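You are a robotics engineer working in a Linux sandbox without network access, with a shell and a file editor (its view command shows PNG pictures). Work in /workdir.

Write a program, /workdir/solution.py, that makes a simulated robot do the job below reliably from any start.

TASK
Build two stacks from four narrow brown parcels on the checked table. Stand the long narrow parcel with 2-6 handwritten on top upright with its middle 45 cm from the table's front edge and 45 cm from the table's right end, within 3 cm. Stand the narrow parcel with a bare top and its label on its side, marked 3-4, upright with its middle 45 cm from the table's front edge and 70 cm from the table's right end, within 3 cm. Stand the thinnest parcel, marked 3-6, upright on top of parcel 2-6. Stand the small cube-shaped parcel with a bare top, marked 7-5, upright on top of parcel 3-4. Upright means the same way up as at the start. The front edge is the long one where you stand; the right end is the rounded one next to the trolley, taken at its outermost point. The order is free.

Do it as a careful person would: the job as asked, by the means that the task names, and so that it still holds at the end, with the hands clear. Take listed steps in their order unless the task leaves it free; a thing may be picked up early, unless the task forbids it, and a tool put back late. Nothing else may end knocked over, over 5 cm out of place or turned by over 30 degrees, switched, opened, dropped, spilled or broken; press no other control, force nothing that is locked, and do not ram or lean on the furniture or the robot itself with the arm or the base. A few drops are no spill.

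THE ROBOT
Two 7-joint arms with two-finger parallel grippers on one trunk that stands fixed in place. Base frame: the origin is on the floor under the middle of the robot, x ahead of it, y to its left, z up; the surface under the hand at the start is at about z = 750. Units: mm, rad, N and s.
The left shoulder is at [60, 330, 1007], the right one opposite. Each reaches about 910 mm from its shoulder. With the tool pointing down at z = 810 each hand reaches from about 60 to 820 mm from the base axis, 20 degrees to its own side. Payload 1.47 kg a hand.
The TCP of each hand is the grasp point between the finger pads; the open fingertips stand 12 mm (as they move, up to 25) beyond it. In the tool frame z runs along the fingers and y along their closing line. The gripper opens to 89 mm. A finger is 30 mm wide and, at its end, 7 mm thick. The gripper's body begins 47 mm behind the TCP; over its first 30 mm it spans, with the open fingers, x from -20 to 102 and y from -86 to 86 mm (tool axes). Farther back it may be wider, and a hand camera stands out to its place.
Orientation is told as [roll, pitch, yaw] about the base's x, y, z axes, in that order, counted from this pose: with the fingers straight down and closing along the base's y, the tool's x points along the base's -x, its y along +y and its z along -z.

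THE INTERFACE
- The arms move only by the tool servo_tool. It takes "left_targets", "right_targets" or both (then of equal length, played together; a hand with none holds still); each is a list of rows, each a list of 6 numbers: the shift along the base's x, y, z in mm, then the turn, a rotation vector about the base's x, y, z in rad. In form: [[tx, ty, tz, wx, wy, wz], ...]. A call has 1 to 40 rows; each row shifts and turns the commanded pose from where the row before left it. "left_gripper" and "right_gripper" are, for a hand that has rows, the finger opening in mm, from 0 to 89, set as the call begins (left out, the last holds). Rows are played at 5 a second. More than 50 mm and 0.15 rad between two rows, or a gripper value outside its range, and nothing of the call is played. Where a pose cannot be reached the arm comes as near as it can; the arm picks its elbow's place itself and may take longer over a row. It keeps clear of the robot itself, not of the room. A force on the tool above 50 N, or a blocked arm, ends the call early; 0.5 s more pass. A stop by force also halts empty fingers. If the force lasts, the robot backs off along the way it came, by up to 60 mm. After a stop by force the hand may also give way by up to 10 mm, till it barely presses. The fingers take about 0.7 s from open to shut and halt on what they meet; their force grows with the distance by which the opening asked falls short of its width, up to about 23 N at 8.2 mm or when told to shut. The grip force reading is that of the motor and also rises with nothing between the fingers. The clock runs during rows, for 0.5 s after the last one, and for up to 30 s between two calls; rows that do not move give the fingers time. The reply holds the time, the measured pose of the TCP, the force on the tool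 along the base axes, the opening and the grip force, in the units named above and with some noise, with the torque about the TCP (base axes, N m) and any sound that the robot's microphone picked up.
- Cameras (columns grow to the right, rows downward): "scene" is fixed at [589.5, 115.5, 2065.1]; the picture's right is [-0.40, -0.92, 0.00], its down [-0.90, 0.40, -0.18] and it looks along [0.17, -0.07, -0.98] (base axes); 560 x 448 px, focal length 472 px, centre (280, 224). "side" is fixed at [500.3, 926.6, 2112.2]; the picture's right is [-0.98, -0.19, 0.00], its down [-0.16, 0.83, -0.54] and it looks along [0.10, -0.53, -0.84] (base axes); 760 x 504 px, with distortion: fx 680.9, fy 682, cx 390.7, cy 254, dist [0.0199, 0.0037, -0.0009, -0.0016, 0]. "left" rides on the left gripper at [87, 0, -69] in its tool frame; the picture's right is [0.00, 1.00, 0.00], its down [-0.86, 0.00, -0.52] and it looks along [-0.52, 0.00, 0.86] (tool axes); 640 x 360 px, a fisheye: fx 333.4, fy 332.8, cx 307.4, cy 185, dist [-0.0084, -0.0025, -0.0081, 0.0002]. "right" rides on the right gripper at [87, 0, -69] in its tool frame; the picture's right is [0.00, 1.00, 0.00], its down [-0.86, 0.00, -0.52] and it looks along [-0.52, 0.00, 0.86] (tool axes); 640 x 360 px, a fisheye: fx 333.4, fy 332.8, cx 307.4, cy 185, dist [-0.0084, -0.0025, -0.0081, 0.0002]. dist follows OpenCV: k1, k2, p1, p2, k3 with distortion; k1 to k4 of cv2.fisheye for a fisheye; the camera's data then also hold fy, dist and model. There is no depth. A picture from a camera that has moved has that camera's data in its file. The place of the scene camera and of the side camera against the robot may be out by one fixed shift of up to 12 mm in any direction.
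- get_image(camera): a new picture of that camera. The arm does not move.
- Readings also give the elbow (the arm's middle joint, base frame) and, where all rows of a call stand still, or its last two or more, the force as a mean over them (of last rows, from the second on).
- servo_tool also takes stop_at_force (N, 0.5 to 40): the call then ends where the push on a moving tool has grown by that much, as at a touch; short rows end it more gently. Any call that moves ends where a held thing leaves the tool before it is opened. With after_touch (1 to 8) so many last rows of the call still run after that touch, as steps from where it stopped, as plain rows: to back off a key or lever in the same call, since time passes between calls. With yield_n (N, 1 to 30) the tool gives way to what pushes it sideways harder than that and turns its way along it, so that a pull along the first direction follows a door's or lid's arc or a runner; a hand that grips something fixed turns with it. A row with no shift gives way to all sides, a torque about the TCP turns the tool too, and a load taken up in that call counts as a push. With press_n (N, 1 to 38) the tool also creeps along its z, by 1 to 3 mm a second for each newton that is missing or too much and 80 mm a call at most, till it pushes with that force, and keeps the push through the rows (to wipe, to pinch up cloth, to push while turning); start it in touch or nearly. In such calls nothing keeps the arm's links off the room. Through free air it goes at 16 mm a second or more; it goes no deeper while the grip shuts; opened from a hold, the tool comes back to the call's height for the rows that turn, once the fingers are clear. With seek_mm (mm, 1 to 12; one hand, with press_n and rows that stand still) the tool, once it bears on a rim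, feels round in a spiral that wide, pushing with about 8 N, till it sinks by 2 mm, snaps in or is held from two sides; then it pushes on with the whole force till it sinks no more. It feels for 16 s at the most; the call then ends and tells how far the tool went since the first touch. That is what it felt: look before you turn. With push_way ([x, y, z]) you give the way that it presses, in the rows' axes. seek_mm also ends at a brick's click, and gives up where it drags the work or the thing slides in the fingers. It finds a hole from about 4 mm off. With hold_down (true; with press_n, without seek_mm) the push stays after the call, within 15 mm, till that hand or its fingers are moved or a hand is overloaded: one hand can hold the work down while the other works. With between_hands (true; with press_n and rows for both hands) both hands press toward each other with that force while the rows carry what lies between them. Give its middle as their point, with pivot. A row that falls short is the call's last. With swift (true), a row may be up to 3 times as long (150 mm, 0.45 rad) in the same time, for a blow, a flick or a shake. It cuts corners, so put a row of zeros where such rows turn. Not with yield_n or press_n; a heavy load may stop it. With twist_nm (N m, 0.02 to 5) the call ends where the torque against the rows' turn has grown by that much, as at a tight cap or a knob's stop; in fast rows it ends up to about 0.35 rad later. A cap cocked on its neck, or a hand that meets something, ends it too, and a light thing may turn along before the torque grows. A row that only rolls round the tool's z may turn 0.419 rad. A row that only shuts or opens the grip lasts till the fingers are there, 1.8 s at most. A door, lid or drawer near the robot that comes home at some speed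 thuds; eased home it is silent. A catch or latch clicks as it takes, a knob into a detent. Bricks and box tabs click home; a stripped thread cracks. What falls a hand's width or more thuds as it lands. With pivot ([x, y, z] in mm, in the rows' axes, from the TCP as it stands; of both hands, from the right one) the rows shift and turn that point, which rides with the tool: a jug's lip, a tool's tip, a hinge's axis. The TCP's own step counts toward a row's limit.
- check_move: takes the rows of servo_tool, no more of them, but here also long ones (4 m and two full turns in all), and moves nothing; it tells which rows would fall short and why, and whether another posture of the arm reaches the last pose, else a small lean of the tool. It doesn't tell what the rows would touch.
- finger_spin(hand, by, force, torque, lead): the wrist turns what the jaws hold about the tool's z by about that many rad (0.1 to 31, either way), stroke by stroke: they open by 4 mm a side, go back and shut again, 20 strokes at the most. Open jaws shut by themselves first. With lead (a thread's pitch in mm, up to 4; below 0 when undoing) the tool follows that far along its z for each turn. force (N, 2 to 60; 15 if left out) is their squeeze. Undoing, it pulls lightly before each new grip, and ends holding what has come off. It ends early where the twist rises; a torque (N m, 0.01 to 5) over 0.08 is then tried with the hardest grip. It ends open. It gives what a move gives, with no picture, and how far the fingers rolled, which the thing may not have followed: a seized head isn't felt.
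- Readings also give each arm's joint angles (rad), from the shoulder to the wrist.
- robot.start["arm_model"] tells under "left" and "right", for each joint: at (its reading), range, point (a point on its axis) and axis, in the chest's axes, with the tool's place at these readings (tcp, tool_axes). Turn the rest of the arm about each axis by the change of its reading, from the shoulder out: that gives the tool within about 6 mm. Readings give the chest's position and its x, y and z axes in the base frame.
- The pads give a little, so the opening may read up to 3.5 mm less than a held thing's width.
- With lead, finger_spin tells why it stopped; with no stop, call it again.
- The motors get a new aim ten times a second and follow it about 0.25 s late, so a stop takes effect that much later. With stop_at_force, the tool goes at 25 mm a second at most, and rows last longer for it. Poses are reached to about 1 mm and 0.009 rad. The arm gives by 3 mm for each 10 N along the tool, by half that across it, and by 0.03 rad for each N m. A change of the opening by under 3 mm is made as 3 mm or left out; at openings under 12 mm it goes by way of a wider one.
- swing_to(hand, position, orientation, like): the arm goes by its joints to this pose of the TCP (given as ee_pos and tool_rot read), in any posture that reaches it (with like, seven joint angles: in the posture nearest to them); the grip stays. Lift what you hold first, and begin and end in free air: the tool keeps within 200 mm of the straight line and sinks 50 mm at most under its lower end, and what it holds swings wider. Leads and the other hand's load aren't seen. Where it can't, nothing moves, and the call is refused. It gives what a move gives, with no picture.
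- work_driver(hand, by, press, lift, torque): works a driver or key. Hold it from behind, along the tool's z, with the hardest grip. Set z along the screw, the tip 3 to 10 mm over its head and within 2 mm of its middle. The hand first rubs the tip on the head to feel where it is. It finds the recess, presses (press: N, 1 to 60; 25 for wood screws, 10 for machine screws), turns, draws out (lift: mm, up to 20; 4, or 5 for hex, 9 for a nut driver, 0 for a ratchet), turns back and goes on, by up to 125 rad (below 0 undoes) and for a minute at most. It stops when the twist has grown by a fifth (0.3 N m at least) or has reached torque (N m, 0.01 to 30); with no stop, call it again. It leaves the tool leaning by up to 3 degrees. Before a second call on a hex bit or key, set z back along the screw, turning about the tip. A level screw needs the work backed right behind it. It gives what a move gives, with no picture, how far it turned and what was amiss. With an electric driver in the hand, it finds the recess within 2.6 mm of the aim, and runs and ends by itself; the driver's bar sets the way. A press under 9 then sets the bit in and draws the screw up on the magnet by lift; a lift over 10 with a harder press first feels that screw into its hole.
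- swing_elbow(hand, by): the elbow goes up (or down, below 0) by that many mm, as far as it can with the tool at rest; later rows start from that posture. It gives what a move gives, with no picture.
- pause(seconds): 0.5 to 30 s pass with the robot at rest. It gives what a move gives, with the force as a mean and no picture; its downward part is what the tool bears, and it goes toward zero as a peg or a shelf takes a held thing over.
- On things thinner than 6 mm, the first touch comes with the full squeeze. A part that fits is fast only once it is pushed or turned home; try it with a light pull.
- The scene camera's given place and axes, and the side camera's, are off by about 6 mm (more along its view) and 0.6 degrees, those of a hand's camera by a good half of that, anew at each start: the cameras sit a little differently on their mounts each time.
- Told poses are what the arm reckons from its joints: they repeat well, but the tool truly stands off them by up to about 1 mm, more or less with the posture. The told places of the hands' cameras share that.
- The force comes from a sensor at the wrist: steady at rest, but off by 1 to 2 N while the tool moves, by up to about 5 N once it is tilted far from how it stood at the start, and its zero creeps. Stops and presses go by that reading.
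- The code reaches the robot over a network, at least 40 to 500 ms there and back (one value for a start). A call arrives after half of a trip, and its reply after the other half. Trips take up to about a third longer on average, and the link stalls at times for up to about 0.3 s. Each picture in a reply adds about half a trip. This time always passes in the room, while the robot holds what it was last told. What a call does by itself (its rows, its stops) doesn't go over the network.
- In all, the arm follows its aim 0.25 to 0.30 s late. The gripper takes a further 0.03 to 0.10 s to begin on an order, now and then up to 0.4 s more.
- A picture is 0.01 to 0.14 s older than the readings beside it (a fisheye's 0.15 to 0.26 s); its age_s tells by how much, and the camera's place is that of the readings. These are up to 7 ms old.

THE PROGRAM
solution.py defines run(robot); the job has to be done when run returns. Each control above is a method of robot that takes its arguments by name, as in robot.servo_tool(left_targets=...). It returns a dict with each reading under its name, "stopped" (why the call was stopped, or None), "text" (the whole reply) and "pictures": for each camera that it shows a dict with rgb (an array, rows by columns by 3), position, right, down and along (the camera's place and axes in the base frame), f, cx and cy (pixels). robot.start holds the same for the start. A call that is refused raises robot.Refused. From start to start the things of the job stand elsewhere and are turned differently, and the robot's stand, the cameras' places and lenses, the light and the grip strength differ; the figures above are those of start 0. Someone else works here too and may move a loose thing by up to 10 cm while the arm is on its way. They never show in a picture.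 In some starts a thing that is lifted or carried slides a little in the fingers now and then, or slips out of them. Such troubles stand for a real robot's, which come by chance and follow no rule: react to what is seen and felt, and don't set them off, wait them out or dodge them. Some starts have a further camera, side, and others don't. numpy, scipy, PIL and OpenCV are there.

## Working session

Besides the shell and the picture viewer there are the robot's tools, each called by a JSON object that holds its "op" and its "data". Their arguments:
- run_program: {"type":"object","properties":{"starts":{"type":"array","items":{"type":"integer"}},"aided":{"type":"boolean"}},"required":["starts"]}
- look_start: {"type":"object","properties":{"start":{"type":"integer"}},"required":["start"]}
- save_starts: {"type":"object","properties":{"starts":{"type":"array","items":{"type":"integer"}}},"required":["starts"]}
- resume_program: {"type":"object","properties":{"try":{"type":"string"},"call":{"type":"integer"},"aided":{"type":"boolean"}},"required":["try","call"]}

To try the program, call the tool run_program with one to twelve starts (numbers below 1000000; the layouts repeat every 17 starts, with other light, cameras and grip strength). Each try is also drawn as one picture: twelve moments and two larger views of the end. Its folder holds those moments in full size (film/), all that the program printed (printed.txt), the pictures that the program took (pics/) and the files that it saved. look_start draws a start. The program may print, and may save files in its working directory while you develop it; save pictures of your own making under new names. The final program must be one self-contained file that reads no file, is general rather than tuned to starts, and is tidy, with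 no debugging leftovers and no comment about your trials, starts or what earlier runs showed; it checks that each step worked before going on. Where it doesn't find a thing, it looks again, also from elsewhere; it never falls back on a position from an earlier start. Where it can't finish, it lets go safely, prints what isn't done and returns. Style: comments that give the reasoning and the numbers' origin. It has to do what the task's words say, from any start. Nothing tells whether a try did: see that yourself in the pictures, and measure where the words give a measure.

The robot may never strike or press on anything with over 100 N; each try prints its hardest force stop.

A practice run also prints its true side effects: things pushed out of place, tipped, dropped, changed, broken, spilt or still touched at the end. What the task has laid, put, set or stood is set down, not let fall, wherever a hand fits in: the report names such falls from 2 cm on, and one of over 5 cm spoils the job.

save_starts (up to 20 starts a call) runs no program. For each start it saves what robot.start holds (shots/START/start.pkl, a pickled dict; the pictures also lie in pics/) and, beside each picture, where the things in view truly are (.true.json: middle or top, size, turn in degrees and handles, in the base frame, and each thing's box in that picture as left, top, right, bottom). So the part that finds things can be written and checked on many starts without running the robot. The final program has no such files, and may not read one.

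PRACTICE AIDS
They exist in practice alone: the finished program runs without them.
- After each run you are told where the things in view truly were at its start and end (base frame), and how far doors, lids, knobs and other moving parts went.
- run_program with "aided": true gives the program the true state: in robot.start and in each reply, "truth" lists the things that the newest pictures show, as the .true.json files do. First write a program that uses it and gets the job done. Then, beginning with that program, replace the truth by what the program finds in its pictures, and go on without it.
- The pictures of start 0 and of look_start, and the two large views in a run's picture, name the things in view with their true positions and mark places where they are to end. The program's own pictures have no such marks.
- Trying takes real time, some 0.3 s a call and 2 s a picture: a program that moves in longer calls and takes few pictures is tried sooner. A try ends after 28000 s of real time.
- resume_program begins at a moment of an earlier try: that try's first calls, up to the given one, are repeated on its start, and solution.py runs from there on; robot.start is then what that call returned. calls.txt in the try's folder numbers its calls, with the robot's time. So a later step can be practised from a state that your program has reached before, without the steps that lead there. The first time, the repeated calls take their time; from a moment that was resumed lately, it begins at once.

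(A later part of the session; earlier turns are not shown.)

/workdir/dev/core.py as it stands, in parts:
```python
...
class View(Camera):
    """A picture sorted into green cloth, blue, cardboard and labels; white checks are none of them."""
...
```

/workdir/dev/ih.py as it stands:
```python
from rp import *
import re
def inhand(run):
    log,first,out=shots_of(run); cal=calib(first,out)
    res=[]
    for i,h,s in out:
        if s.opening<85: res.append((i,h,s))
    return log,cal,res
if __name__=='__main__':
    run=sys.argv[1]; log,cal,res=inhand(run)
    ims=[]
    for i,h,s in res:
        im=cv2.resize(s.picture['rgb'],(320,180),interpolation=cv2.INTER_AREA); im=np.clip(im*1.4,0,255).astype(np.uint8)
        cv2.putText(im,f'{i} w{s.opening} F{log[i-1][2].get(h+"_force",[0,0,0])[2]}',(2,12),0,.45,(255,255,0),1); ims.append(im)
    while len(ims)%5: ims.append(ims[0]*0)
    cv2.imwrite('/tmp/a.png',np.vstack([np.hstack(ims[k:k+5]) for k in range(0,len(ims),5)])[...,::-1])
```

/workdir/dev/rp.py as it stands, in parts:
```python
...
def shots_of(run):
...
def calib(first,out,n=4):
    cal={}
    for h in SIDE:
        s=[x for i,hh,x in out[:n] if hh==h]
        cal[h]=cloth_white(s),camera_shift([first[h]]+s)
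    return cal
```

{"op": "run_program", "data": {"starts": [200,201,202,203,204,205,206,207], "aided": true}}

```text
start 200: the program ran to its end; ended at 194 s after 131 calls; force stops 0; side effects: none; picture: runs/010_start200/film.png
truly, at the start (base frame, mm): parcel middle [503.0, -104.0, 810.0], turned -90.0 degrees; sorting table top [910.0, 110.0, 750.0], turned -90.0 degrees; parcel middle [485.0, 181.0, 810.0], turned -90.0 degrees; parcel middle [536.0, -254.0, 810.0], turned -95.0 degrees; parcel middle [541.0, 391.0, 795.0], turned -32.0 degrees
truly, at the end (base frame, mm): parcel middle [760.0, -49.0, 810.0], turned -90.0 degrees; sorting table top [910.0, 110.0, 750.0], turned -90.0 degrees; parcel middle [760.0, 201.0, 810.0], turned -90.0 degrees; parcel middle [760.0, -49.0, 930.0], turned 180.0 degrees; parcel middle [765.0, 203.0, 915.0], turned -90.0 degrees
truly, parts that move: scanner trigger slides from 0 (shut) to 5 (open) mm: -0 at the start, -0 to -0 on the way, -0 at the end
Parcel 3-6 has slid in the fingers; setting it down for a new grip
Parcel 3-6 has slid in the fingers; setting it down for a new grip
Looking again: stopped in row 7 (left hand): the held thing left the tool; the commanded pose is now the measured one
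Both stacks stand in place.

start 201: the program ran to its end; ended at 160 s after 77 calls; force stops 0; side effects: none; picture: runs/010_start201/film.png
truly, at the start (base frame, mm): parcel middle [564.0, -79.0, 810.0], turned -90.0 degrees; sorting table top [960.0, 60.0, 750.0], turned -90.0 degrees; parcel middle [542.0, 194.0, 810.0], turned -90.0 degrees; parcel middle [593.0, -309.0, 810.0], turned -22.0 degrees; parcel middle [544.0, 379.0, 795.0], turned -142.0 degrees
truly, at the end (base frame, mm): parcel middle [812.0, -97.0, 810.0], turned -90.0 degrees; sorting table top [960.0, 60.0, 750.0], turned -90.0 degrees; parcel middle [811.0, 153.0, 810.0], turned -90.0 degrees; parcel middle [811.0, -97.0, 930.0], turned -1.0 degrees; parcel middle [814.0, 154.0, 915.0], turned -90.0 degrees
truly, parts that move: scanner trigger slides from 0 (shut) to 5 (open) mm: -0 at the start, -0 to -0 on the way, -0 at the end
Both stacks stand in place.

start 202: the program ran to its end; ended at 173 s after 103 calls; force stops 0; side effects: none; picture: runs/010_start202/film.png
truly, at the start (base frame, mm): parcel middle [555.0, -52.0, 810.0], turned -90.0 degrees; sorting table top [910.0, 110.0, 750.0], turned -90.0 degrees; parcel middle [542.0, 200.0, 810.0], turned -90.0 degrees; parcel middle [539.0, -204.0, 810.0], turned 12.0 degrees; parcel middle [509.0, 404.0, 795.0], turned -2.0 degrees
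truly, at the end (base frame, mm): parcel middle [764.0, -47.0, 810.0], turned -90.0 degrees; sorting table top [910.0, 110.0, 750.0], turned -90.0 degrees; parcel middle [764.0, 203.0, 810.0], turned -90.0 degrees; parcel middle [767.0, -46.0, 930.0], turned 0.0 degrees; parcel middle [770.0, 202.0, 915.0], turned -90.0 degrees
truly, parts that move: scanner trigger slides from 0 (shut) to 5 (open) mm: -0 at the start, -0 to -0 on the way, -0 at the end
Looking again: parcel 2-6 isn't where it was expected
Both stacks stand in place.

start 203: the program ran to its end; ended at 141 s after 77 calls; force stops 0; side effects: none; picture: runs/010_start203/film.png
truly, at the start (base frame, mm): parcel middle [560.0, -65.0, 810.0], turned -90.0 degrees; sorting table top [960.0, 10.0, 750.0], turned -90.0 degrees; parcel middle [597.0, 140.0, 810.0], turned -90.0 degrees; parcel middle [573.0, -245.0, 810.0], turned 56.0 degrees; parcel middle [608.0, 298.0, 795.0], turned -20.0 degrees
truly, at the end (base frame, mm): parcel middle [811.0, -145.0, 810.0], turned -90.0 degrees; sorting table top [960.0, 10.0, 750.0], turned -90.0 degrees; parcel middle [812.0, 106.0, 810.0], turned -90.0 degrees; parcel middle [810.0, -146.0, 930.0], turned 0.0 degrees; parcel middle [814.0, 105.0, 915.0], turned -90.0 degrees
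truly, parts that move: scanner trigger slides from 0 (shut) to 5 (open) mm: -0 at the start, -0 to -0 on the way, -0 at the end
Both stacks stand in place.

start 204: the program ran to its end; ended at 144 s after 79 calls; force stops 0; side effects: none; picture: runs/010_start204/film.png
truly, at the start (base frame, mm): parcel middle [584.0, -19.0, 810.0], turned -90.0 degrees; sorting table top [960.0, 60.0, 750.0], turned -90.0 degrees; parcel middle [565.0, 239.0, 810.0], turned -90.0 degrees; parcel middle [568.0, -224.0, 810.0], turned -43.0 degrees; parcel middle [599.0, 379.0, 795.0], turned -33.0 degrees
truly, at the end (base frame, mm): parcel middle [809.0, -92.0, 810.0], turned -90.0 degrees; sorting table top [960.0, 60.0, 750.0], turned -90.0 degrees; parcel middle [808.0, 157.0, 810.0], turned -91.0 degrees; parcel middle [808.0, -93.0, 930.0], turned 0.0 degrees; parcel middle [809.0, 156.0, 915.0], turned -90.0 degrees
truly, parts that move: scanner trigger slides from 0 (shut) to 5 (open) mm: -0 at the start, -0 to -0 on the way, -0 at the end
Both stacks stand in place.

start 205: the program ran to its end; ended at 170 s after 90 calls; force stops 0; side effects: none; picture: runs/010_start205/film.png
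truly, at the start (base frame, mm): parcel middle [496.0, -4.0, 810.0], turned -90.0 degrees; sorting table top [910.0, 60.0, 750.0], turned -90.0 degrees; parcel middle [544.0, 192.0, 810.0], turned -90.0 degrees; parcel middle [530.0, -287.0, 810.0], turned 180.0 degrees; parcel middle [485.0, 365.0, 795.0], turned -106.0 degrees
truly, at the end (base frame, mm): parcel middle [761.0, -94.0, 810.0], turned -90.0 degrees; sorting table top [910.0, 60.0, 750.0], turned -90.0 degrees; parcel middle [762.0, 153.0, 810.0], turned -90.0 degrees; parcel middle [762.0, -93.0, 930.0], turned -180.0 degrees; parcel middle [763.0, 153.0, 915.0], turned -90.0 degrees
truly, parts that move: scanner trigger slides from 0 (shut) to 5 (open) mm: -0 at the start, -0 to -0 on the way, -0 at the end
Looking again: parcel 3-4 isn't where it was expected
Both stacks stand in place.

start 206: the program ran to its end; ended at 182 s after 119 calls; force stops 0; side effects: none; picture: runs/010_start206/film.png
truly, at the start (base frame, mm): parcel middle [527.0, -69.0, 810.0], turned -90.0 degrees; sorting table top [910.0, 60.0, 750.0], turned -90.0 degrees; parcel middle [506.0, 214.0, 810.0], turned -90.0 degrees; parcel middle [512.0, -201.0, 810.0], turned 171.0 degrees; parcel middle [496.0, 370.0, 795.0], turned 131.0 degrees
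truly, at the end (base frame, mm): parcel middle [757.0, -97.0, 810.0], turned -91.0 degrees; sorting table top [910.0, 60.0, 750.0], turned -90.0 degrees; parcel middle [760.0, 155.0, 810.0], turned -91.0 degrees; parcel middle [757.0, -97.0, 930.0], turned 179.0 degrees; parcel middle [761.0, 154.0, 915.0], turned 89.0 degrees
truly, parts that move: scanner trigger slides from 0 (shut) to 5 (open) mm: -0 at the start, -0 to -0 on the way, -0 at the end
Looking again: parcel 2-6 isn't where it was expected
Parcel 3-6 has slid in the fingers; setting it down for a new grip
Parcel 7-5 has slid in the fingers; setting it down for a new grip
Both stacks stand in place.

start 207: the program ran to its end; ended at 129 s after 79 calls; force stops 0; side effects: none; picture: runs/010_start207/film.png
truly, at the start (base frame, mm): parcel middle [612.0, -127.0, 810.0], turned -90.0 degrees; sorting table top [960.0, 10.0, 750.0], turned -90.0 degrees; parcel middle [539.0, 135.0, 810.0], turned -90.0 degrees; parcel middle [584.0, -287.0, 810.0], turned -24.0 degrees; parcel middle [597.0, 269.0, 795.0], turned 174.0 degrees
truly, at the end (base frame, mm): parcel middle [809.0, -148.0, 810.0], turned -91.0 degrees; sorting table top [960.0, 10.0, 750.0], turned -90.0 degrees; parcel middle [811.0, 103.0, 810.0], turned -91.0 degrees; parcel middle [809.0, -147.0, 930.0], turned -1.0 degrees; parcel middle [810.0, 102.0, 915.0], turned -90.0 degrees
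truly, parts that move: scanner trigger slides from 0 (shut) to 5 (open) mm: -0 at the start, -0 to -0 on the way, -0 at the end
Both stacks stand in place.
```

```bash
cd /workdir && cut -c1-230 runs/010_start200/debug.txt | grep -v '^  #' ; grep -n "left the tool" -B6 -A6 runs/010_start200/debug.txt | cut -c1-200 | head -60
```

```text
SURVEY cpu5.1 corner [ 329.  -495.4] -0.0051 clutter 2979 {'left': [-0.8, -1.8, 1.2], 'right': [-2.2, 0.6, 2.5]}
    2-6 (503.1,-104.6,750.0,0.3 f1.26 h120) true [503.0, -104.0] z750.0 yaw-90.0 tilt0
    3-4 (484.9,182.4,750.0,0.5 f1.25 h120) true [485.0, 181.0] z750.0 yaw-90.0 tilt0
    3-6 (534.9,-254.1,750.0,84.6 f1.13 h120) true [536.0, -254.0] z750.0 yaw-95.0 tilt0
    7-5 (541.6,393.5,750.0,59.1 f1.30 h90) true [541.0, 391.0] z750.0 yaw-32.0 tilt0
PLAN cpu0.1 ('2-6', 'right', 'lean20 d32 o89.0', [[[759, -48, 866]]])
LOOK 2-6 (503.1,-104.2,750.0,0.3 f1.53 h120) true [503.0, -104.0] z750.0 yaw-90.0 tilt0
GRIPPED 2-6 (503.1,-102.9,748.2,-2.6 f1.07 h120) true [503.0, -104.0] z750.0 yaw-90.0 tilt0
INHAND 2-6 slide 0.5 (509.4,-103.2,775.8,-2.6 f0.94 h120) true [503.0, -104.0] z776.0 yaw-90.0 tilt0
LOOK 2-6 (759.8,-48.8,750.0,-0.3 f1.61 h120) true [760.0, -49.0] z750.0 yaw-90.0 tilt0
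PLAN cpu0.1 ('3-4', 'left', 'lean20 d32 o89.0', [[[761, 202, 866]]])
LOOK 3-4 (486.3,181.5,750.0,-0.1 f1.22 h120) true [485.0, 181.0] z750.0 yaw-90.0 tilt0
GRIPPED 3-4 (486.3,179.9,746.6,0.5 f1.13 h120) true [485.0, 181.0] z750.0 yaw-90.0 tilt0
INHAND 3-4 slide 1.6 (486.3,179.9,773.0,0.5 f1.30 h120) true [485.0, 181.0] z776.0 yaw-90.0 tilt0
LOOK 3-4 (761.9,202.1,750.0,-0.3 f1.32 h120) true [760.0, 201.0] z750.0 yaw-90.0 tilt0
PLAN cpu0.0 ('3-6', 'right', 'lean20 d32 o89.0', [[[759, -199, 866]], [[759, -199, 986]], [[760, -49, 986]]])
LOOK 3-6 (536.7,-252.9,750.0,84.6 f1.23 h120) true [536.0, -254.0] z750.0 yaw-95.0 tilt0
GRIPPED 3-6 (535.9,-252.8,747.9,85.0 f1.22 h120) true [535.0, -254.0] z750.0 yaw-95.0 tilt0
INHAND 3-6 slide 0.0 (535.9,-252.8,775.9,85.0 f1.28 h120) true [536.0, -254.0] z778.0 yaw-95.0 tilt1
INHAND 3-6 slide 6.0 (757.8,-197.9,769.9,0.0 f1.22 h120) true [758.0, -200.0] z777.0 yaw180.0 tilt1
INHAND 3-6 slide 37.2 (759.4,-197.9,864.6,0.0 f0.69 h120) true [757.0, -200.0] z903.0 yaw180.0 tilt1
LOOK 3-6 (757.7,-200.1,750.0,-0.6 f1.51 h120) true [758.0, -201.0] z750.0 yaw179.0 tilt0
PLAN cpu0.0 ('3-6', 'right', 'lean20 d32 o89.0', [[[759, -199, 866]], [[759, -199, 986]], [[760, -49, 986]]])
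LOOK 3-6 (757.7,-200.4,750.0,-0.3 f1.46 h120) true [758.0, -201.0] z750.0 yaw179.0 tilt0
GRIPPED 3-6 (757.7,-200.4,748.4,-0.3 f1.34 h120) true [758.0, -201.0] z750.0 yaw179.0 tilt0
INHAND 3-6 slide 27.6 (761.9,-200.5,748.8,-0.3 f1.44 h120) true [762.0, -201.0] z750.0 yaw180.0 tilt0
INHAND 3-6 slide 30.1 (762.7,-198.8,773.9,-0.3 f1.34 h120) true [763.0, -199.0] z776.0 yaw180.0 tilt0
LOOK 3-6 (762.9,-198.8,750.0,-0.3 f1.47 h120) true [763.0, -199.0] z750.0 yaw180.0 tilt0
PLAN cpu0.0 ('3-6', 'right', 'lean20 d32 o89.0', [[[759, -199, 866]], [[759, -199, 986]], [[760, -49, 986]]])
LOOK 3-6 (763.2,-198.8,750.0,-0.3 f1.38 h120) true [763.0, -199.0] z750.0 yaw180.0 tilt0
GRIPPED 3-6 (763.2,-198.8,747.9,-0.3 f1.40 h120) true [763.0, -199.0] z750.0 yaw180.0 tilt0
INHAND 3-6 slide 1.1 (763.6,-198.8,774.8,-0.3 f1.25 h120) true [763.0, -200.0] z778.0 yaw180.0 tilt0
INHAND 3-6 slide -0.2 (759.4,-198.8,777.2,-0.3 f1.44 h120) true [759.0, -199.0] z779.0 yaw180.0 tilt0
INHAND 3-6 slide 1.0 (759.9,-198.8,894.9,-0.3 f1.15 h120) true [759.0, -199.0] z898.0 yaw180.0 tilt0
LOOK 2-6 (760.3,-49.3,750.0,-1.3 f1.19 h120) true [760.0, -49.0] z750.0 yaw-90.0 tilt0
LOOK 3-6 (760.1,-48.4,870.0,-0.6 f1.58 h120) true [760.0, -49.0] z870.0 yaw180.0 tilt0
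PLAN cpu0.0 ('7-5', 'left', 'lean20 d32 o89.0', [[[542, 394, 956]], [[762, 202, 956]]])
LOOK 7-5 (539.7,391.1,750.0,57.4 f1.13 h90) true [541.0, 391.0] z750.0 yaw-32.0 tilt0
LOOK 7-5 (539.7,391.1,750.0,57.4 f1.19 h90) true [541.0, 391.0] z750.0 yaw-32.0 tilt0
GRIPPED 7-5 (538.4,392.0,748.0,56.3 f0.97 h90) true [540.0, 392.0] z750.0 yaw-32.0 tilt0
INHAND 7-5 slide 2.6 (537.9,391.3,773.4,56.3 f1.01 h90) true [539.0, 392.0] z774.0 yaw-33.0 tilt0
INHAND 7-5 slide 3.0 (539.7,393.6,895.6,58.1 f1.10 h90) true [542.0, 394.0] z897.0 yaw-31.0 tilt1
TROUBLE in carry stopped in row 7 (left hand): the held thing left the tool; the commanded pose is now the measured one
SURVEY cpu4.7 corner [ 329.  -495.4] -0.0051 clutter 2779 {'left': [-0.8, -1.8, 1.2], 'right': [-2.2, 0.6, 2.5]}
    2-6 (759.8,-48.8,750.0,-0.3 f1.61 h120) true [760.0, -49.0] z750.0 yaw-90.0 tilt0
    3-4 (761.9,202.1,750.0,-0.3 f1.32 h120) true [760.0, 201.0] z750.0 yaw-90.0 tilt0
    3-6 (760.1,-48.4,870.0,-0.6 f1.58 h120) true [760.0, -49.0] z870.0 yaw180.0 tilt0
    7-5 (634.5,367.3,750.0,49.0 f1.36 h90) true [634.0, 365.0] z750.0 yaw-43.0 tilt0
PLAN cpu0.0 ('7-5', 'left', 'lean20 d32 o89.0', [[[634, 367, 956]], [[762, 202, 956]]])
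LOOK 7-5 (632.2,365.8,750.0,46.2 f1.18 h90) true [634.0, 365.0] z750.0 yaw-43.0 tilt0
LOOK 7-5 (633.1,365.4,750.0,46.5 f1.21 h90) true [634.0, 365.0] z750.0 yaw-43.0 tilt0
GRIPPED 7-5 (632.7,365.8,747.9,45.4 f1.10 h90) true [634.0, 366.0] z750.0 yaw-43.0 tilt0
INHAND 7-5 slide 5.4 (632.4,365.4,770.5,45.4 f0.96 h90) true [634.0, 366.0] z774.0 yaw-43.0 tilt0
INHAND 7-5 slide 2.1 (633.5,366.9,899.1,47.9 f1.00 h90) true [635.0, 368.0] z900.0 yaw-41.0 tilt0
LOOK 7-5 (765.4,203.7,870.0,-0.3 f1.35 h90) true [765.0, 203.0] z870.0 yaw-90.0 tilt0
PLAN cpu0.0 None
SURVEY cpu5.3 corner [ 329.  -495.4] -0.0051 clutter 2951 {'left': [-0.8, -1.8, 1.2], 'right': [-2.2, 0.6, 2.5]}
    2-6 (759.8,-48.8,750.0,-0.3 f1.61 h120) true [760.0, -49.0] z750.0 yaw-90.0 tilt0
    3-4 (761.9,202.1,750.0,-0.3 f1.32 h120) true [760.0, 201.0] z750.0 yaw-90.0 tilt0
    3-6 (760.1,-48.4,870.0,-0.6 f1.58 h120) true [760.0, -49.0] z870.0 yaw180.0 tilt0
    7-5 (765.4,203.7,870.0,-0.3 f1.35 h90) true [765.0, 203.0] z870.0 yaw-90.0 tilt0
PLAN cpu0.0 None
95-  #93 138.4 l n3 [539.7, 390.8, 810.1] F[0.5, 0.1, 3.0] w79.9 
96-GRIPPED 7-5 (538.4,392.0,748.0,56.3 f0.97 h90) true [540.0, 392.0] z750.0 yaw-32.0 tilt0
97-  #95 139.8 l n3 [538.8, 390.8, 835.6] F[-0.3, -0.1, -1.4] w79.5 
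98-INHAND 7-5 slide 2.6 (537.9,391.3,773.4,56.3 f1.01 h90) true [539.0, 392.0] z774.0 yaw-33.0 tilt0
99-  #97 142.3 l n8 [541.0, 392.8, 958.3] F[-0.1, -0.1, -1.1] w79.5 
100-INHAND 7-5 slide 3.0 (539.7,393.6,895.6,58.1 f1.10 h90) true [542.0, 394.0] z897.0 yaw-31.0 tilt1
101:  #99 144.4 l n16 [630.6, 314.8, 958.5] F[-0.5, 0.5, -0.6] w3.3 stopped in row 7 (left hand): the held thing left the tool; the commanded pose is now the  heard=thud
102:TROUBLE in carry stopped in row 7 (left hand): the held thing left the tool; the commanded pose is now the measured one
103-  #100 145.7 l n3 [630.8, 315.1, 958.6] F[-0.2, 0.5, -0.3] w88.8 
104-  #101 148.4 l n10 [559.9, 190.4, 1149.7] F[-0.1, 0.5, -0.6] w88.8 r n10 [560.0, -191.1, 1148.5] F[0.0, -0.6, 0.2] w88.8 
105-  #104 150.8 l n7 [690.1, 230.6, 1149.5] F[0.0, 1.0, -0.8] w88.8 r n7 [689.3, -230.7, 1148.8] F[-0.1, -0.9, 0.3] w88.8 
106-SURVEY cpu4.7 corner [ 329.  -495.4] -0.0051 clutter 2779 {'left': [-0.8, -1.8, 1.2], 'right': [-2.2, 0.6, 2.5]}
107-    2-6 (759.8,-48.8,750.0,-0.3 f1.61 h120) true [760.0, -49.0] z750.0 yaw-90.0 tilt0
108-    3-4 (761.9,202.1,750.0,-0.3 f1.32 h120) true [760.0, 201.0] z750.0 yaw-90.0 tilt0
```

View /workdir/runs/010_start200/film.png

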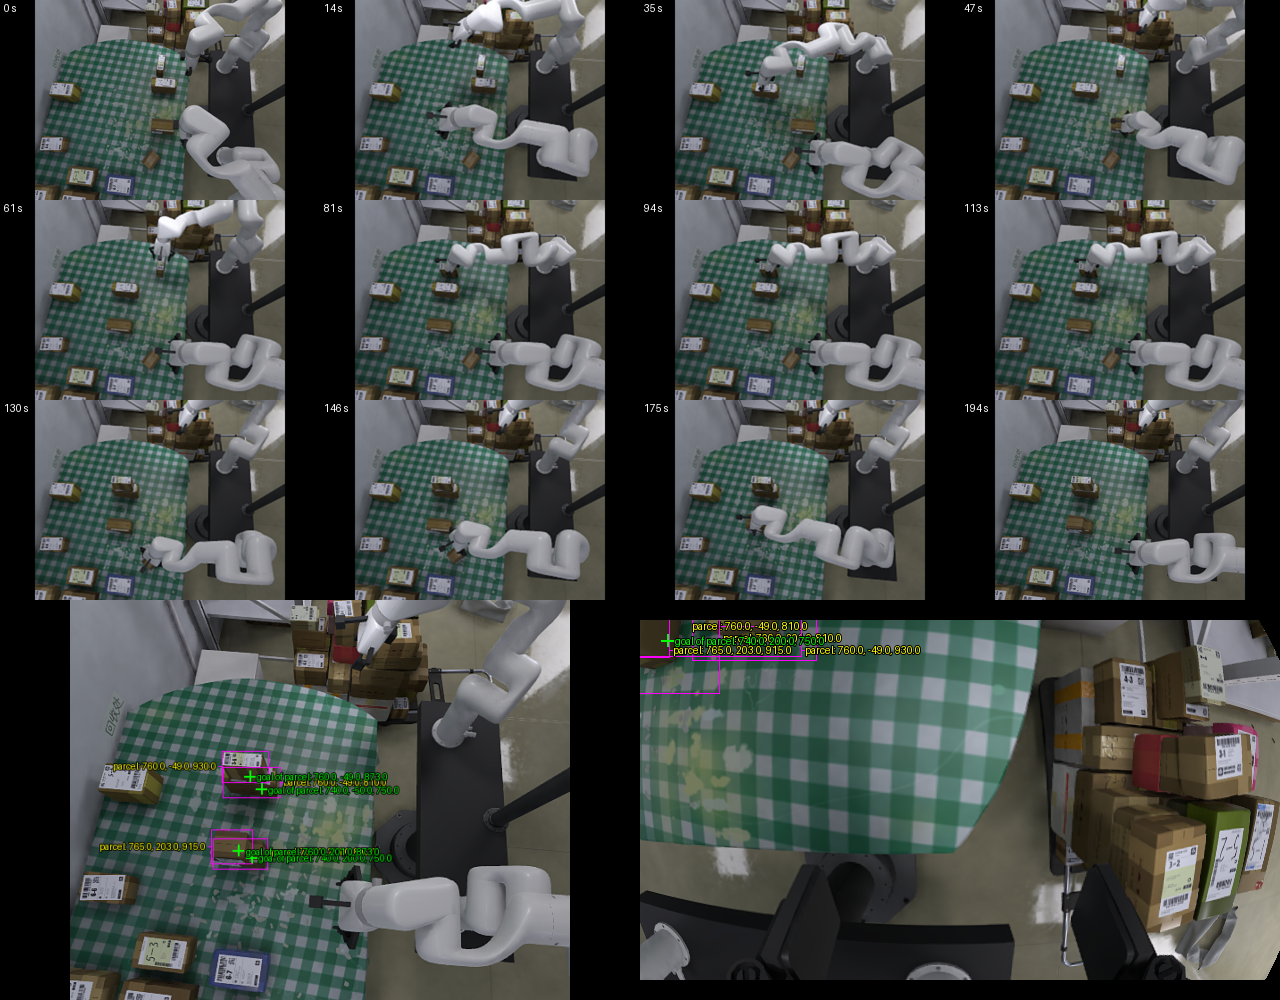

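```bash
cd /workdir && cat dev/rp.py; cat dev/t11.py; grep -n "INHAND 3-6 slide 37" -B3 runs/010_start200/debug.txt | cut -c1-200; for s in 201 202 203 204 205 206 207; do echo == $s; grep -E "INHAND|PLAN cpu.* \(" runs/010_start$s/debug.txt | cut -c1-170; done
```

```text
import sys,pickle,numpy as np,cv2
sys.path.insert(0,'/workdir/dev')
import core
from core import *
def shots_of(run):
    log=pickle.load(open(f'/workdir/runs/{run}/log.pkl','rb'))
    out=[]; last=log[0][2]
    def frame(r,h):
        return np.array(r[h+'_ee_pos'],float), Rotation.from_euler('xyz',r[h+'_tool_rot']).as_matrix()@TOOL_AT_ZERO
    first={h:Shot(last['pictures'][h],*frame(last,h),last[h+'_width']) for h in SIDE}
    for i,(n,kw,r) in enumerate(log):
        if 'left_ee_pos' in r: last=r
        if n=='get_image' and kw['camera'] in SIDE:
            h=kw['camera']; out.append((i,h,Shot(r['pictures'][h],*frame(last,h),last[h+'_width'])))
    return log,first,out
def calib(first,out,n=4):
    cal={}
    for h in SIDE:
        s=[x for i,hh,x in out[:n] if hh==h]
        cal[h]=cloth_white(s),camera_shift([first[h]]+s)
    return cal
from ih import *
R=[]
import geom
for run in sys.argv[1:]:
  log,cal,res=inhand(run); TR={}; k=0; prev=-10
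  idx={i:(h,s) for i,h,s in res}
  for i,(n,kw,r) in enumerate(log):
    TR.update(geom.truths(r.get('truth') or []))
    if i not in idx: continue
    h,s=idx[i]
    if s.opening>81: continue
    v=View(s,*cal[h])
    pose=np.r_[s.tcp,np.arctan2(s.axes[0,1],-s.axes[1,1])]
    B={n:Box(SIZES[n],c[0],c[1],c[2]-SIZES[n][2]/2,y) for n,(c,y,t) in TR.items()}
    first=log[i-1][1].get(h+'_gripper')==0
    if first: name=min(B,key=lambda n:np.linalg.norm(B[n].points([0,0,1])-s.tcp))
    others=[b for n,b in B.items() if n!=name]
    if first:
        ref=refine(B[name],[v],others,free=(0,1,1,1)); p0=pose; t0=B[name]
        R.append(('ref',ref.fit))
        if ref.fit<.8: print(run,i,name,'REF fit %.2f dz %.1f lat %.1f'%(ref.fit,ref.z-t0.z,ref.offset(t0)))
    else:
        e=ref.carried(p0,pose); b=find_hanging(e,v,others); te=t0.carried(p0,pose)
        txt=''
        if name in STANDS_ON:
            base=B[STANDS_ON[name]]; bb=refine(base,[v],[x for n,x in B.items() if n!=STANDS_ON[name]]); txt='base fit %.2f off %.1f'%(bb.fit,bb.offset(base))
        tr=te.z-B[name].z; R.append(('lost' if B[name].offset(te)>8 else 'held',b.fit))
        if abs(e.z-b.z-tr)>5 or b.fit<.8 or tr>8: print('   ',run,i,name,'z%.0f slide %.1f (true %.1f) along %.1f (true %.1f) tilt %s fit %.2f'%(pose[2],e.z-b.z,te.z-B[name].z,b.offset(e),B[name].offset(te),TR[name][2],b.fit),txt)
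for k in('ref','held','lost'): print(k,np.percentile([f for a,f in R if a==k],[0,10,50,100]).round(2))
45-  #44 73.5 r n20 [758.0, -199.2, 864.9] F[-0.2, -1.2, -1.4] w48.5 
46-INHAND 3-6 slide 6.0 (757.8,-197.9,769.9,0.0 f1.22 h120) true [758.0, -200.0] z777.0 yaw180.0 tilt1
47-  #46 76.0 r n8 [758.0, -200.0, 991.0] F[0.1, -1.0, -1.8] w48.5 
48:INHAND 3-6 slide 37.2 (759.4,-197.9,864.6,0.0 f0.69 h120) true [757.0, -200.0] z903.0 yaw180.0 tilt1
== 201
PLAN cpu0.0 ('2-6', 'right', 'lean20 d32 o89.0', [[[811, -95, 866]]])
INHAND 2-6 slide 2.2 (568.7,-77.7,772.4,-1.2 f1.10 h120) true [565.0, -80.0] z776.0 yaw-90.0 tilt0
PLAN cpu0.0 ('3-4', 'left', 'lean20 d32 o89.0', [[[812, 155, 866]]])
INHAND 3-4 slide 4.0 (543.1,192.4,772.0,0.8 f1.29 h120) true [542.0, 193.0] z774.0 yaw-90.0 tilt0
PLAN cpu0.0 ('3-6', 'right', 'lean28 d27 o89.0', [[[811, -246, 871]], [[811, -246, 991]], [[812, -96, 991]]])
INHAND 3-6 slide 1.0 (593.2,-308.9,774.1,-21.7 f1.30 h120) true [593.0, -310.0] z777.0 yaw-22.0 tilt0
INHAND 3-6 slide -0.2 (809.7,-246.6,776.4,-0.4 f1.42 h120) true [809.0, -247.0] z778.0 yaw-1.0 tilt0
INHAND 3-6 slide 1.0 (810.4,-246.6,894.1,-0.4 f1.32 h120) true [810.0, -246.0] z897.0 yaw-1.0 tilt0
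PLAN cpu0.0 ('7-5', 'left', 'lean20 d32 o89.0', [[[813, 324, 836]], [[813, 324, 956]], [[812, 154, 956]]])
INHAND 7-5 slide 3.2 (547.3,381.5,773.5,-52.3 f1.14 h90) true [546.0, 379.0] z775.0 yaw-142.0 tilt0
INHAND 7-5 slide 4.8 (813.5,326.4,775.2,-0.5 f0.87 h90) true [814.0, 325.0] z778.0 yaw-90.0 tilt0
INHAND 7-5 slide 10.4 (813.0,326.4,891.1,-0.5 f0.79 h90) true [814.0, 324.0] z900.0 yaw-90.0 tilt0
== 202
PLAN cpu0.0 ('2-6', 'right', 'lean20 d32 o89.0', [[[764, -47, 866]]])
INHAND 2-6 slide 1.2 (555.8,-53.7,773.5,-0.3 f1.59 h120) true [555.0, -53.0] z776.0 yaw-90.0 tilt0
PLAN cpu0.1 ('2-6', 'right', 'lean20 d32 o89.0', [[[764, -47, 866]]])
INHAND 2-6 slide 1.2 (745.8,-47.3,773.5,0.2 f1.43 h120) true [745.0, -47.0] z776.0 yaw-90.0 tilt0
PLAN cpu0.1 ('3-4', 'left', 'lean20 d32 o89.0', [[[764, 203, 866]]])
INHAND 3-4 slide 5.5 (544.4,197.5,770.4,1.4 f1.04 h120) true [543.0, 200.0] z773.0 yaw-90.0 tilt0
PLAN cpu0.0 ('3-6', 'right', 'lean22 d31 o89.0', [[[767, -197, 867]], [[767, -197, 987]], [[766, -47, 987]]])
INHAND 3-6 slide -0.5 (538.8,-201.4,775.9,9.4 f1.20 h120) true [539.0, -203.0] z778.0 yaw12.0 tilt0
INHAND 3-6 slide 3.6 (764.9,-194.3,771.8,-2.0 f1.19 h120) true [766.0, -196.0] z770.0 yaw0.0 tilt2
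INHAND 3-6 slide 2.5 (764.1,-194.2,896.5,-2.0 f1.31 h120) true [766.0, -195.0] z894.0 yaw0.0 tilt2
PLAN cpu0.0 ('7-5', 'left', 'lean20 d32 o89.0', [[[510, 406, 956]], [[766, 203, 956]]])
INHAND 7-5 slide 4.5 (511.1,401.7,772.6,87.3 f0.91 h90) true [510.0, 404.0] z776.0 yaw-2.0 tilt0
INHAND 7-5 slide 4.4 (512.0,405.0,897.2,89.8 f0.96 h90) true [510.0, 407.0] z900.0 yaw0.0 tilt0
== 203
PLAN cpu0.0 ('2-6', 'right', 'lean20 d32 o89.0', [[[810, -143, 866]]])
INHAND 2-6 slide 1.5 (562.9,-66.9,772.5,-0.4 f1.30 h120) true [560.0, -67.0] z776.0 yaw-90.0 tilt0
PLAN cpu0.0 ('3-4', 'left', 'lean20 d32 o89.0', [[[812, 107, 866]]])
INHAND 3-4 slide 2.4 (598.7,136.9,772.0,0.9 f1.05 h120) true [598.0, 139.0] z776.0 yaw-90.0 tilt0
PLAN cpu0.0 ('3-6', 'right', 'lean22 d31 o89.0', [[[811, -294, 867]], [[811, -294, 987]], [[812, -144, 987]]])
INHAND 3-6 slide 1.2 (572.4,-243.0,773.9,54.4 f1.24 h120) true [572.0, -245.0] z778.0 yaw55.0 tilt0
INHAND 3-6 slide -0.4 (809.8,-294.0,776.8,-1.3 f1.49 h120) true [810.0, -296.0] z779.0 yaw0.0 tilt0
INHAND 3-6 slide -4.0 (809.4,-294.0,899.1,-1.3 f1.55 h120) true [809.0, -297.0] z898.0 yaw0.0 tilt0
PLAN cpu0.0 ('7-5', 'left', 'lean25 d29 o89.0', [[[813, 276, 839]], [[813, 276, 959]], [[812, 106, 959]]])
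INHAND 7-5 slide 0.5 (610.9,298.0,775.0,69.4 f1.13 h90) true [609.0, 298.0] z775.0 yaw-20.0 tilt0
INHAND 7-5 slide 6.1 (815.3,273.6,769.9,-0.9 f1.09 h90) true [815.0, 275.0] z775.0 yaw-90.0 tilt0
INHAND 7-5 slide 0.2 (815.3,273.6,901.4,-0.9 f1.34 h90) true [815.0, 275.0] z900.0 yaw-90.0 tilt0
== 204
PLAN cpu0.1 ('2-6', 'right', 'lean20 d32 o89.0', [[[808, -92, 866]]])
INHAND 2-6 slide 2.4 (584.1,-15.2,776.2,0.1 f0.98 h120) true [585.0, -17.0] z776.0 yaw-90.0 tilt0
PLAN cpu0.0 ('3-4', 'left', 'lean20 d32 o89.0', [[[809, 158, 866]]])
INHAND 3-4 slide 3.9 (565.6,241.3,777.0,-0.1 f1.08 h120) true [566.0, 238.0] z776.0 yaw-90.0 tilt0
PLAN cpu0.0 ('3-6', 'right', 'lean28 d27 o89.0', [[[810, -241, 871]], [[810, -241, 991]], [[809, -91, 991]]])
INHAND 3-6 slide 0.2 (568.7,-223.2,774.9,-43.2 f1.46 h120) true [568.0, -224.0] z778.0 yaw-43.0 tilt0
INHAND 3-6 slide -0.2 (808.3,-241.5,775.6,0.4 f1.64 h120) true [808.0, -242.0] z777.0 yaw0.0 tilt0
INHAND 3-6 slide -2.2 (808.3,-241.5,897.4,0.4 f1.48 h120) true [809.0, -243.0] z897.0 yaw0.0 tilt0
PLAN cpu0.0 ('7-5', 'left', 'lean20 d32 o89.0', [[[811, 326, 836]], [[811, 326, 956]], [[809, 156, 956]]])
INHAND 7-5 slide 6.0 (598.9,379.7,769.1,55.8 f1.10 h90) true [599.0, 379.0] z775.0 yaw-34.0 tilt0
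INHAND 7-5 slide 0.0 (810.3,326.4,781.1,-1.2 f0.89 h90) true [811.0, 326.0] z781.0 yaw-90.0 tilt1
INHAND 7-5 slide 2.2 (810.2,326.4,892.9,-1.2 f1.04 h90) true [811.0, 325.0] z895.0 yaw-90.0 tilt1
== 205
PLAN cpu0.1 ('2-6', 'right', 'lean20 d32 o89.0', [[[763, -94, 866]]])
INHAND 2-6 slide 1.9 (499.0,-0.9,774.1,-1.0 f1.44 h120) true [496.0, -3.0] z776.0 yaw-90.0 tilt0
PLAN cpu0.1 ('3-4', 'left', 'lean20 d32 o89.0', [[[762, 156, 866]]])
PLAN cpu0.1 ('3-4', 'left', 'lean20 d32 o89.0', [[[762, 156, 866]]])
INHAND 3-4 slide 2.8 (534.3,103.4,771.1,0.3 f1.23 h120) true [533.0, 105.0] z776.0 yaw-91.0 tilt0
PLAN cpu0.0 ('3-6', 'right', 'lean20 d32 o89.0', [[[763, -242, 866]], [[763, -242, 986]], [[763, -92, 986]]])
INHAND 3-6 slide 1.1 (530.9,-284.0,776.0,-1.7 f0.96 h120) true [530.0, -287.0] z778.0 yaw-180.0 tilt0
INHAND 3-6 slide 0.5 (761.9,-240.2,777.8,-1.8 f1.22 h120) true [761.0, -243.0] z778.0 yaw-180.0 tilt0
INHAND 3-6 slide -0.2 (762.7,-240.3,897.9,-1.8 f1.05 h120) true [762.0, -243.0] z898.0 yaw-180.0 tilt0
PLAN cpu0.0 ('7-5', 'left', 'lean20 d32 o89.0', [[[762, 324, 836]], [[762, 324, 956]], [[763, 154, 956]]])
INHAND 7-5 slide 1.5 (484.2,366.3,774.0,-16.3 f1.09 h90) true [485.0, 365.0] z776.0 yaw-106.0 tilt0
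INHAND 7-5 slide 2.8 (761.3,324.9,774.2,-0.1 f0.85 h90) true [762.0, 322.0] z777.0 yaw-90.0 tilt0
INHAND 7-5 slide 2.1 (761.3,324.9,896.1,-0.1 f1.05 h90) true [762.0, 323.0] z899.0 yaw-90.0 tilt0
== 206
PLAN cpu0.0 ('2-6', 'right', 'lean20 d32 o89.0', [[[757, -97, 866]]])
PLAN cpu0.0 ('2-6', 'right', 'lean20 d32 o89.0', [[[757, -97, 866]]])
INHAND 2-6 slide 1.4 (496.4,11.6,774.1,3.1 f1.29 h120) true [495.0, 11.0] z777.0 yaw-87.0 tilt0
PLAN cpu0.0 ('3-4', 'left', 'lean20 d32 o89.0', [[[760, 152, 866]]])
INHAND 3-4 slide 2.4 (507.2,212.0,772.6,1.2 f1.21 h120) true [506.0, 215.0] z776.0 yaw-90.0 tilt0
PLAN cpu0.0 ('3-6', 'right', 'lean20 d32 o89.0', [[[754, -247, 866]], [[754, -247, 986]], [[757, -97, 986]]])
INHAND 3-6 slide 26.2 (514.8,-201.1,749.8,-9.3 f1.15 h120) true [514.0, -201.0] z750.0 yaw171.0 tilt0
INHAND 3-6 slide 23.9 (756.4,-246.8,778.4,-0.9 f1.00 h120) true [756.0, -246.0] z775.0 yaw179.0 tilt0
INHAND 3-6 slide 28.4 (756.4,-246.8,891.5,-0.9 f1.24 h120) true [755.0, -246.0] z893.0 yaw179.0 tilt0
PLAN cpu0.0 ('3-6', 'right', 'lean20 d32 o89.0', [[[754, -247, 866]], [[754, -247, 986]], [[757, -97, 986]]])
INHAND 3-6 slide 0.2 (758.1,-247.2,776.1,0.2 f1.32 h120) true [757.0, -246.0] z778.0 yaw179.0 tilt0
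INHAND 3-6 slide 0.2 (754.2,-247.5,776.4,0.5 f1.27 h120) true [753.0, -247.0] z778.0 yaw179.0 tilt0
INHAND 3-6 slide -0.6 (754.2,-247.5,897.2,0.5 f1.38 h120) true [754.0, -247.0] z898.0 yaw179.0 tilt0
PLAN cpu0.0 ('7-5', 'left', 'lean20 d32 o89.0', [[[763, 323, 836]], [[763, 323, 956]], [[761, 153, 956]]])
INHAND 7-5 slide 2.8 (496.6,370.6,770.2,42.1 f1.11 h90) true [497.0, 370.0] z775.0 yaw131.0 tilt0
INHAND 7-5 slide 30.0 (762.6,323.8,745.8,-0.1 f1.06 h90) true [763.0, 324.0] z750.0 yaw89.0 tilt0
PLAN cpu0.0 ('7-5', 'left', 'lean20 d32 o89.0', [[[763, 323, 836]], [[763, 323, 956]], [[761, 153, 956]]])
INHAND 7-5 slide 1.9 (763.1,324.0,771.1,0.1 f0.82 h90) true [764.0, 324.0] z776.0 yaw90.0 tilt0
INHAND 7-5 slide 1.9 (762.2,324.0,773.0,-0.2 f0.79 h90) true [763.0, 324.0] z777.0 yaw89.0 tilt0
INHAND 7-5 slide 4.6 (762.2,324.0,890.2,-0.2 f0.75 h90) true [763.0, 323.0] z897.0 yaw89.0 tilt0
== 207
PLAN cpu0.1 ('2-6', 'right', 'lean20 d32 o89.0', [[[810, -148, 866]]])
INHAND 2-6 slide 2.8 (621.5,-126.8,773.1,-0.2 f1.13 h120) true [612.0, -127.0] z776.0 yaw-90.0 tilt0
PLAN cpu0.0 ('3-4', 'left', 'lean20 d32 o89.0', [[[811, 102, 866]]])
INHAND 3-4 slide 4.4 (540.9,133.4,769.9,-0.1 f1.13 h120) true [540.0, 135.0] z774.0 yaw-90.0 tilt0
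PLAN cpu0.0 ('3-6', 'right', 'lean22 d31 o89.0', [[[808, -298, 867]], [[808, -298, 987]], [[809, -148, 987]]])
INHAND 3-6 slide 0.6 (585.0,-285.1,775.8,-25.2 f1.33 h120) true [584.0, -286.0] z778.0 yaw-24.0 tilt0
INHAND 3-6 slide -0.5 (807.3,-296.2,777.5,-1.3 f1.49 h120) true [807.0, -297.0] z778.0 yaw-1.0 tilt0
INHAND 3-6 slide -0.6 (808.0,-296.2,897.0,-1.3 f1.31 h120) true [808.0, -297.0] z898.0 yaw-1.0 tilt0
PLAN cpu0.0 ('7-5', 'left', 'lean25 d29 o89.0', [[[813, 273, 839]], [[813, 273, 959]], [[812, 103, 959]]])
INHAND 7-5 slide 2.8 (597.1,264.7,772.4,-97.7 f0.90 h90) true [596.0, 267.0] z775.0 yaw174.0 tilt0
INHAND 7-5 slide 1.5 (809.0,274.1,776.4,-1.7 f0.74 h90) true [811.0, 272.0] z777.0 yaw-90.0 tilt0
INHAND 7-5 slide 3.8 (810.2,274.0,892.9,-1.7 f0.91 h90) true [811.0, 273.0] z895.0 yaw-90.0 tilt0
```

```bash
cd /workdir && sed -n 1,45p runs/010_start202/debug.txt | cut -c1-190; cat > dev/t20.py <<'EOF'
from rp import *
import sys
run=sys.argv[1]; idxs=list(map(int,sys.argv[2:]))
log,first,out=shots_of(run); cal=calib(first,out)
ims=[]
for i,h,s in out:
    if i in idxs:
        v=View(s,*cal[h])
        a=s.picture['rgb'][...,::-1].copy()
        b=np.dstack([v.blue,v.green,v.parcel])*255*(0.5+0.5*v.clear[...,None])
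        ims.append(np.hstack([a,b.astype(np.uint8)]))
cv2.imwrite('/tmp/a.png',np.vstack(ims))
EOF
cd dev && python t20.py 010_start200 45 47
```

```text
  #1 5.9 l n26 [558.9, 190.2, 1148.9] F[-0.3, -0.1, 0.0] w89.0 r n26 [560.3, -189.6, 1150.9] F[0.0, 0.2, -0.1] w89.0 
  #4 8.9 l n7 [688.5, 230.3, 1148.8] F[-0.2, -0.6, 0.2] w89.0 r n7 [689.8, -230.3, 1150.5] F[0.3, 0.4, -0.3] w89.0 
SURVEY cpu5.4 corner [ 336.7 -497.1] 0.0009 clutter 2331 {'left': [1.1, 1.9, -3.1], 'right': [0.0, -2.1, 0.9]}
    2-6 (559.1,-51.2,750.0,0.0 f1.42 h120) true [555.0, -52.0] z750.0 yaw-90.0 tilt0
    3-4 (545.0,200.0,750.0,0.8 f1.25 h120) true [542.0, 200.0] z750.0 yaw-90.0 tilt0
    3-6 (542.7,-203.0,750.0,12.2 f1.24 h120) true [539.0, -204.0] z750.0 yaw12.0 tilt0
    7-5 (510.4,405.5,750.0,90.1 f1.46 h90) true [509.0, 404.0] z750.0 yaw-2.0 tilt0
PLAN cpu0.0 ('2-6', 'right', 'lean20 d32 o89.0', [[[764, -47, 866]]])
  #8 18.9 l n14 [439.1, 350.3, 1129.3] F[0.1, -0.1, 0.1] w89.0 r n14 [559.2, -51.7, 915.6] F[0.2, 0.1, 0.0] w89.0 
LOOK 2-6 (555.2,-52.1,750.0,0.0 f1.28 h120) true [555.0, -52.0] z750.0 yaw-90.0 tilt0
  #10 20.5 r n2 [555.5, -52.2, 915.7] F[0.2, 0.3, -0.1] w89.0 
LOOK 2-6 (556.1,-52.9,750.0,0.3 f1.26 h120) true [555.0, -52.0] z750.0 yaw-90.0 tilt0
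  #12 22.3 r n3 [556.4, -53.6, 902.5] F[0.3, 0.3, -0.1] w89.0 
  #13 25.7 r n13 [556.4, -53.4, 838.9] F[0.1, 0.3, 0.0] w89.0 
  #14 27.3 r n3 [556.4, -52.5, 840.1] F[0.1, 0.1, 2.4] w70.4 
GRIPPED 2-6 (556.1,-53.7,746.8,-0.3 f1.44 h120) true [555.0, -53.0] z750.0 yaw-90.0 tilt0
  #16 29.1 r n3 [556.1, -53.0, 866.6] F[0.2, 0.4, -2.9] w70.1 
INHAND 2-6 slide 1.2 (555.8,-53.7,773.5,-0.3 f1.59 h120) true [555.0, -53.0] z776.0 yaw-90.0 tilt0
  #18 32.7 r n12 [763.9, -46.5, 868.4] F[-0.6, 0.7, 2.4] w68.8 
  #19 34.1 r n9 [764.0, -46.4, 868.4] F[0.1, 0.5, 1.0] w68.8 stopped in row 3 (right hand): the force on the tool changed by as much as was asked; the 
  #20 35.7 r n3 [764.0, -46.4, 868.4] F[0.2, 0.4, 0.0] w89.0 
  #21 37.8 r n6 [763.4, -46.8, 960.1] F[0.2, 0.3, -0.2] w89.0 
TROUBLE in look_at parcel 2-6 isn't where it was expected
  #23 41.4 l n12 [559.0, 189.5, 1148.6] F[-0.3, -0.3, 0.1] w89.0 r n12 [559.6, -189.9, 1150.0] F[0.2, 0.2, 0.0] w89.0 
  #26 44.5 l n7 [688.6, 230.0, 1149.0] F[-0.2, -0.1, 0.1] w89.0 r n7 [689.7, -230.5, 1150.1] F[0.3, 0.4, -0.1] w89.0 
SURVEY cpu4.6 corner [ 336.7 -497.1] 0.0009 clutter 2531 {'left': [1.1, 1.9, -3.1], 'right': [0.0, -2.1, 0.9]}
    2-6 (749.6,-45.4,750.0,0.8 f1.33 h120) true [745.0, -47.0] z750.0 yaw-90.0 tilt0
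    3-4 (545.0,200.0,750.0,0.8 f1.25 h120) true [542.0, 200.0] z750.0 yaw-90.0 tilt0
    3-6 (542.7,-203.0,750.0,12.2 f1.24 h120) true [539.0, -204.0] z750.0 yaw12.0 tilt0
    7-5 (510.4,405.5,750.0,90.1 f1.46 h90) true [509.0, 404.0] z750.0 yaw-2.0 tilt0
PLAN cpu0.1 ('2-6', 'right', 'lean20 d32 o89.0', [[[764, -47, 866]]])
  #30 53.8 l n14 [439.3, 350.0, 1129.1] F[-0.4, -0.1, 0.1] w89.0 r n14 [749.3, -45.3, 914.9] F[0.1, 0.2, -0.5] w89.0 
LOOK 2-6 (745.8,-46.8,750.0,0.4 f1.64 h120) true [745.0, -47.0] z750.0 yaw-90.0 tilt0
  #32 55.4 r n2 [745.8, -47.1, 914.7] F[0.3, 0.4, -0.2] w89.0 
LOOK 2-6 (745.8,-46.8,750.0,0.1 f1.65 h120) true [745.0, -47.0] z750.0 yaw-90.0 tilt0
  #34 57.3 r n3 [745.6, -46.9, 902.2] F[0.2, 0.5, -0.2] w89.0 
  #35 60.8 r n13 [745.8, -46.7, 838.1] F[0.2, 0.5, 0.0] w89.0 
  #36 62.6 r n3 [745.6, -46.7, 839.5] F[0.0, 0.5, 1.8] w71.0 
GRIPPED 2-6 (745.8,-47.3,746.8,0.2 f1.27 h120) true [745.0, -47.0] z750.0 yaw-90.0 tilt0
  #38 64.3 r n3 [745.3, -46.6, 866.0] F[0.3, 0.4, -2.5] w70.7 
INHAND 2-6 slide 1.2 (745.8,-47.3,773.5,0.2 f1.43 h120) true [745.0, -47.0] z776.0 yaw-90.0 tilt0
  #40 66.1 r n2 [763.5, -46.8, 866.8] F[0.4, 0.3, -2.8] w70.7 
  #41 68.5 r n9 [765.0, -46.8, 839.9] F[0.2, 0.3, -2.4] w70.7 stopped in row 8 (right hand): the force on the tool changed by as much as was asked; the 
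  #42 69.9 r n3 [764.1, -47.0, 840.1] F[0.2, 0.2, -0.2] w88.3 
  #43 72.5 r n8 [763.7, -46.2, 959.7] F[0.4, 0.3, -0.3] w88.3 
```

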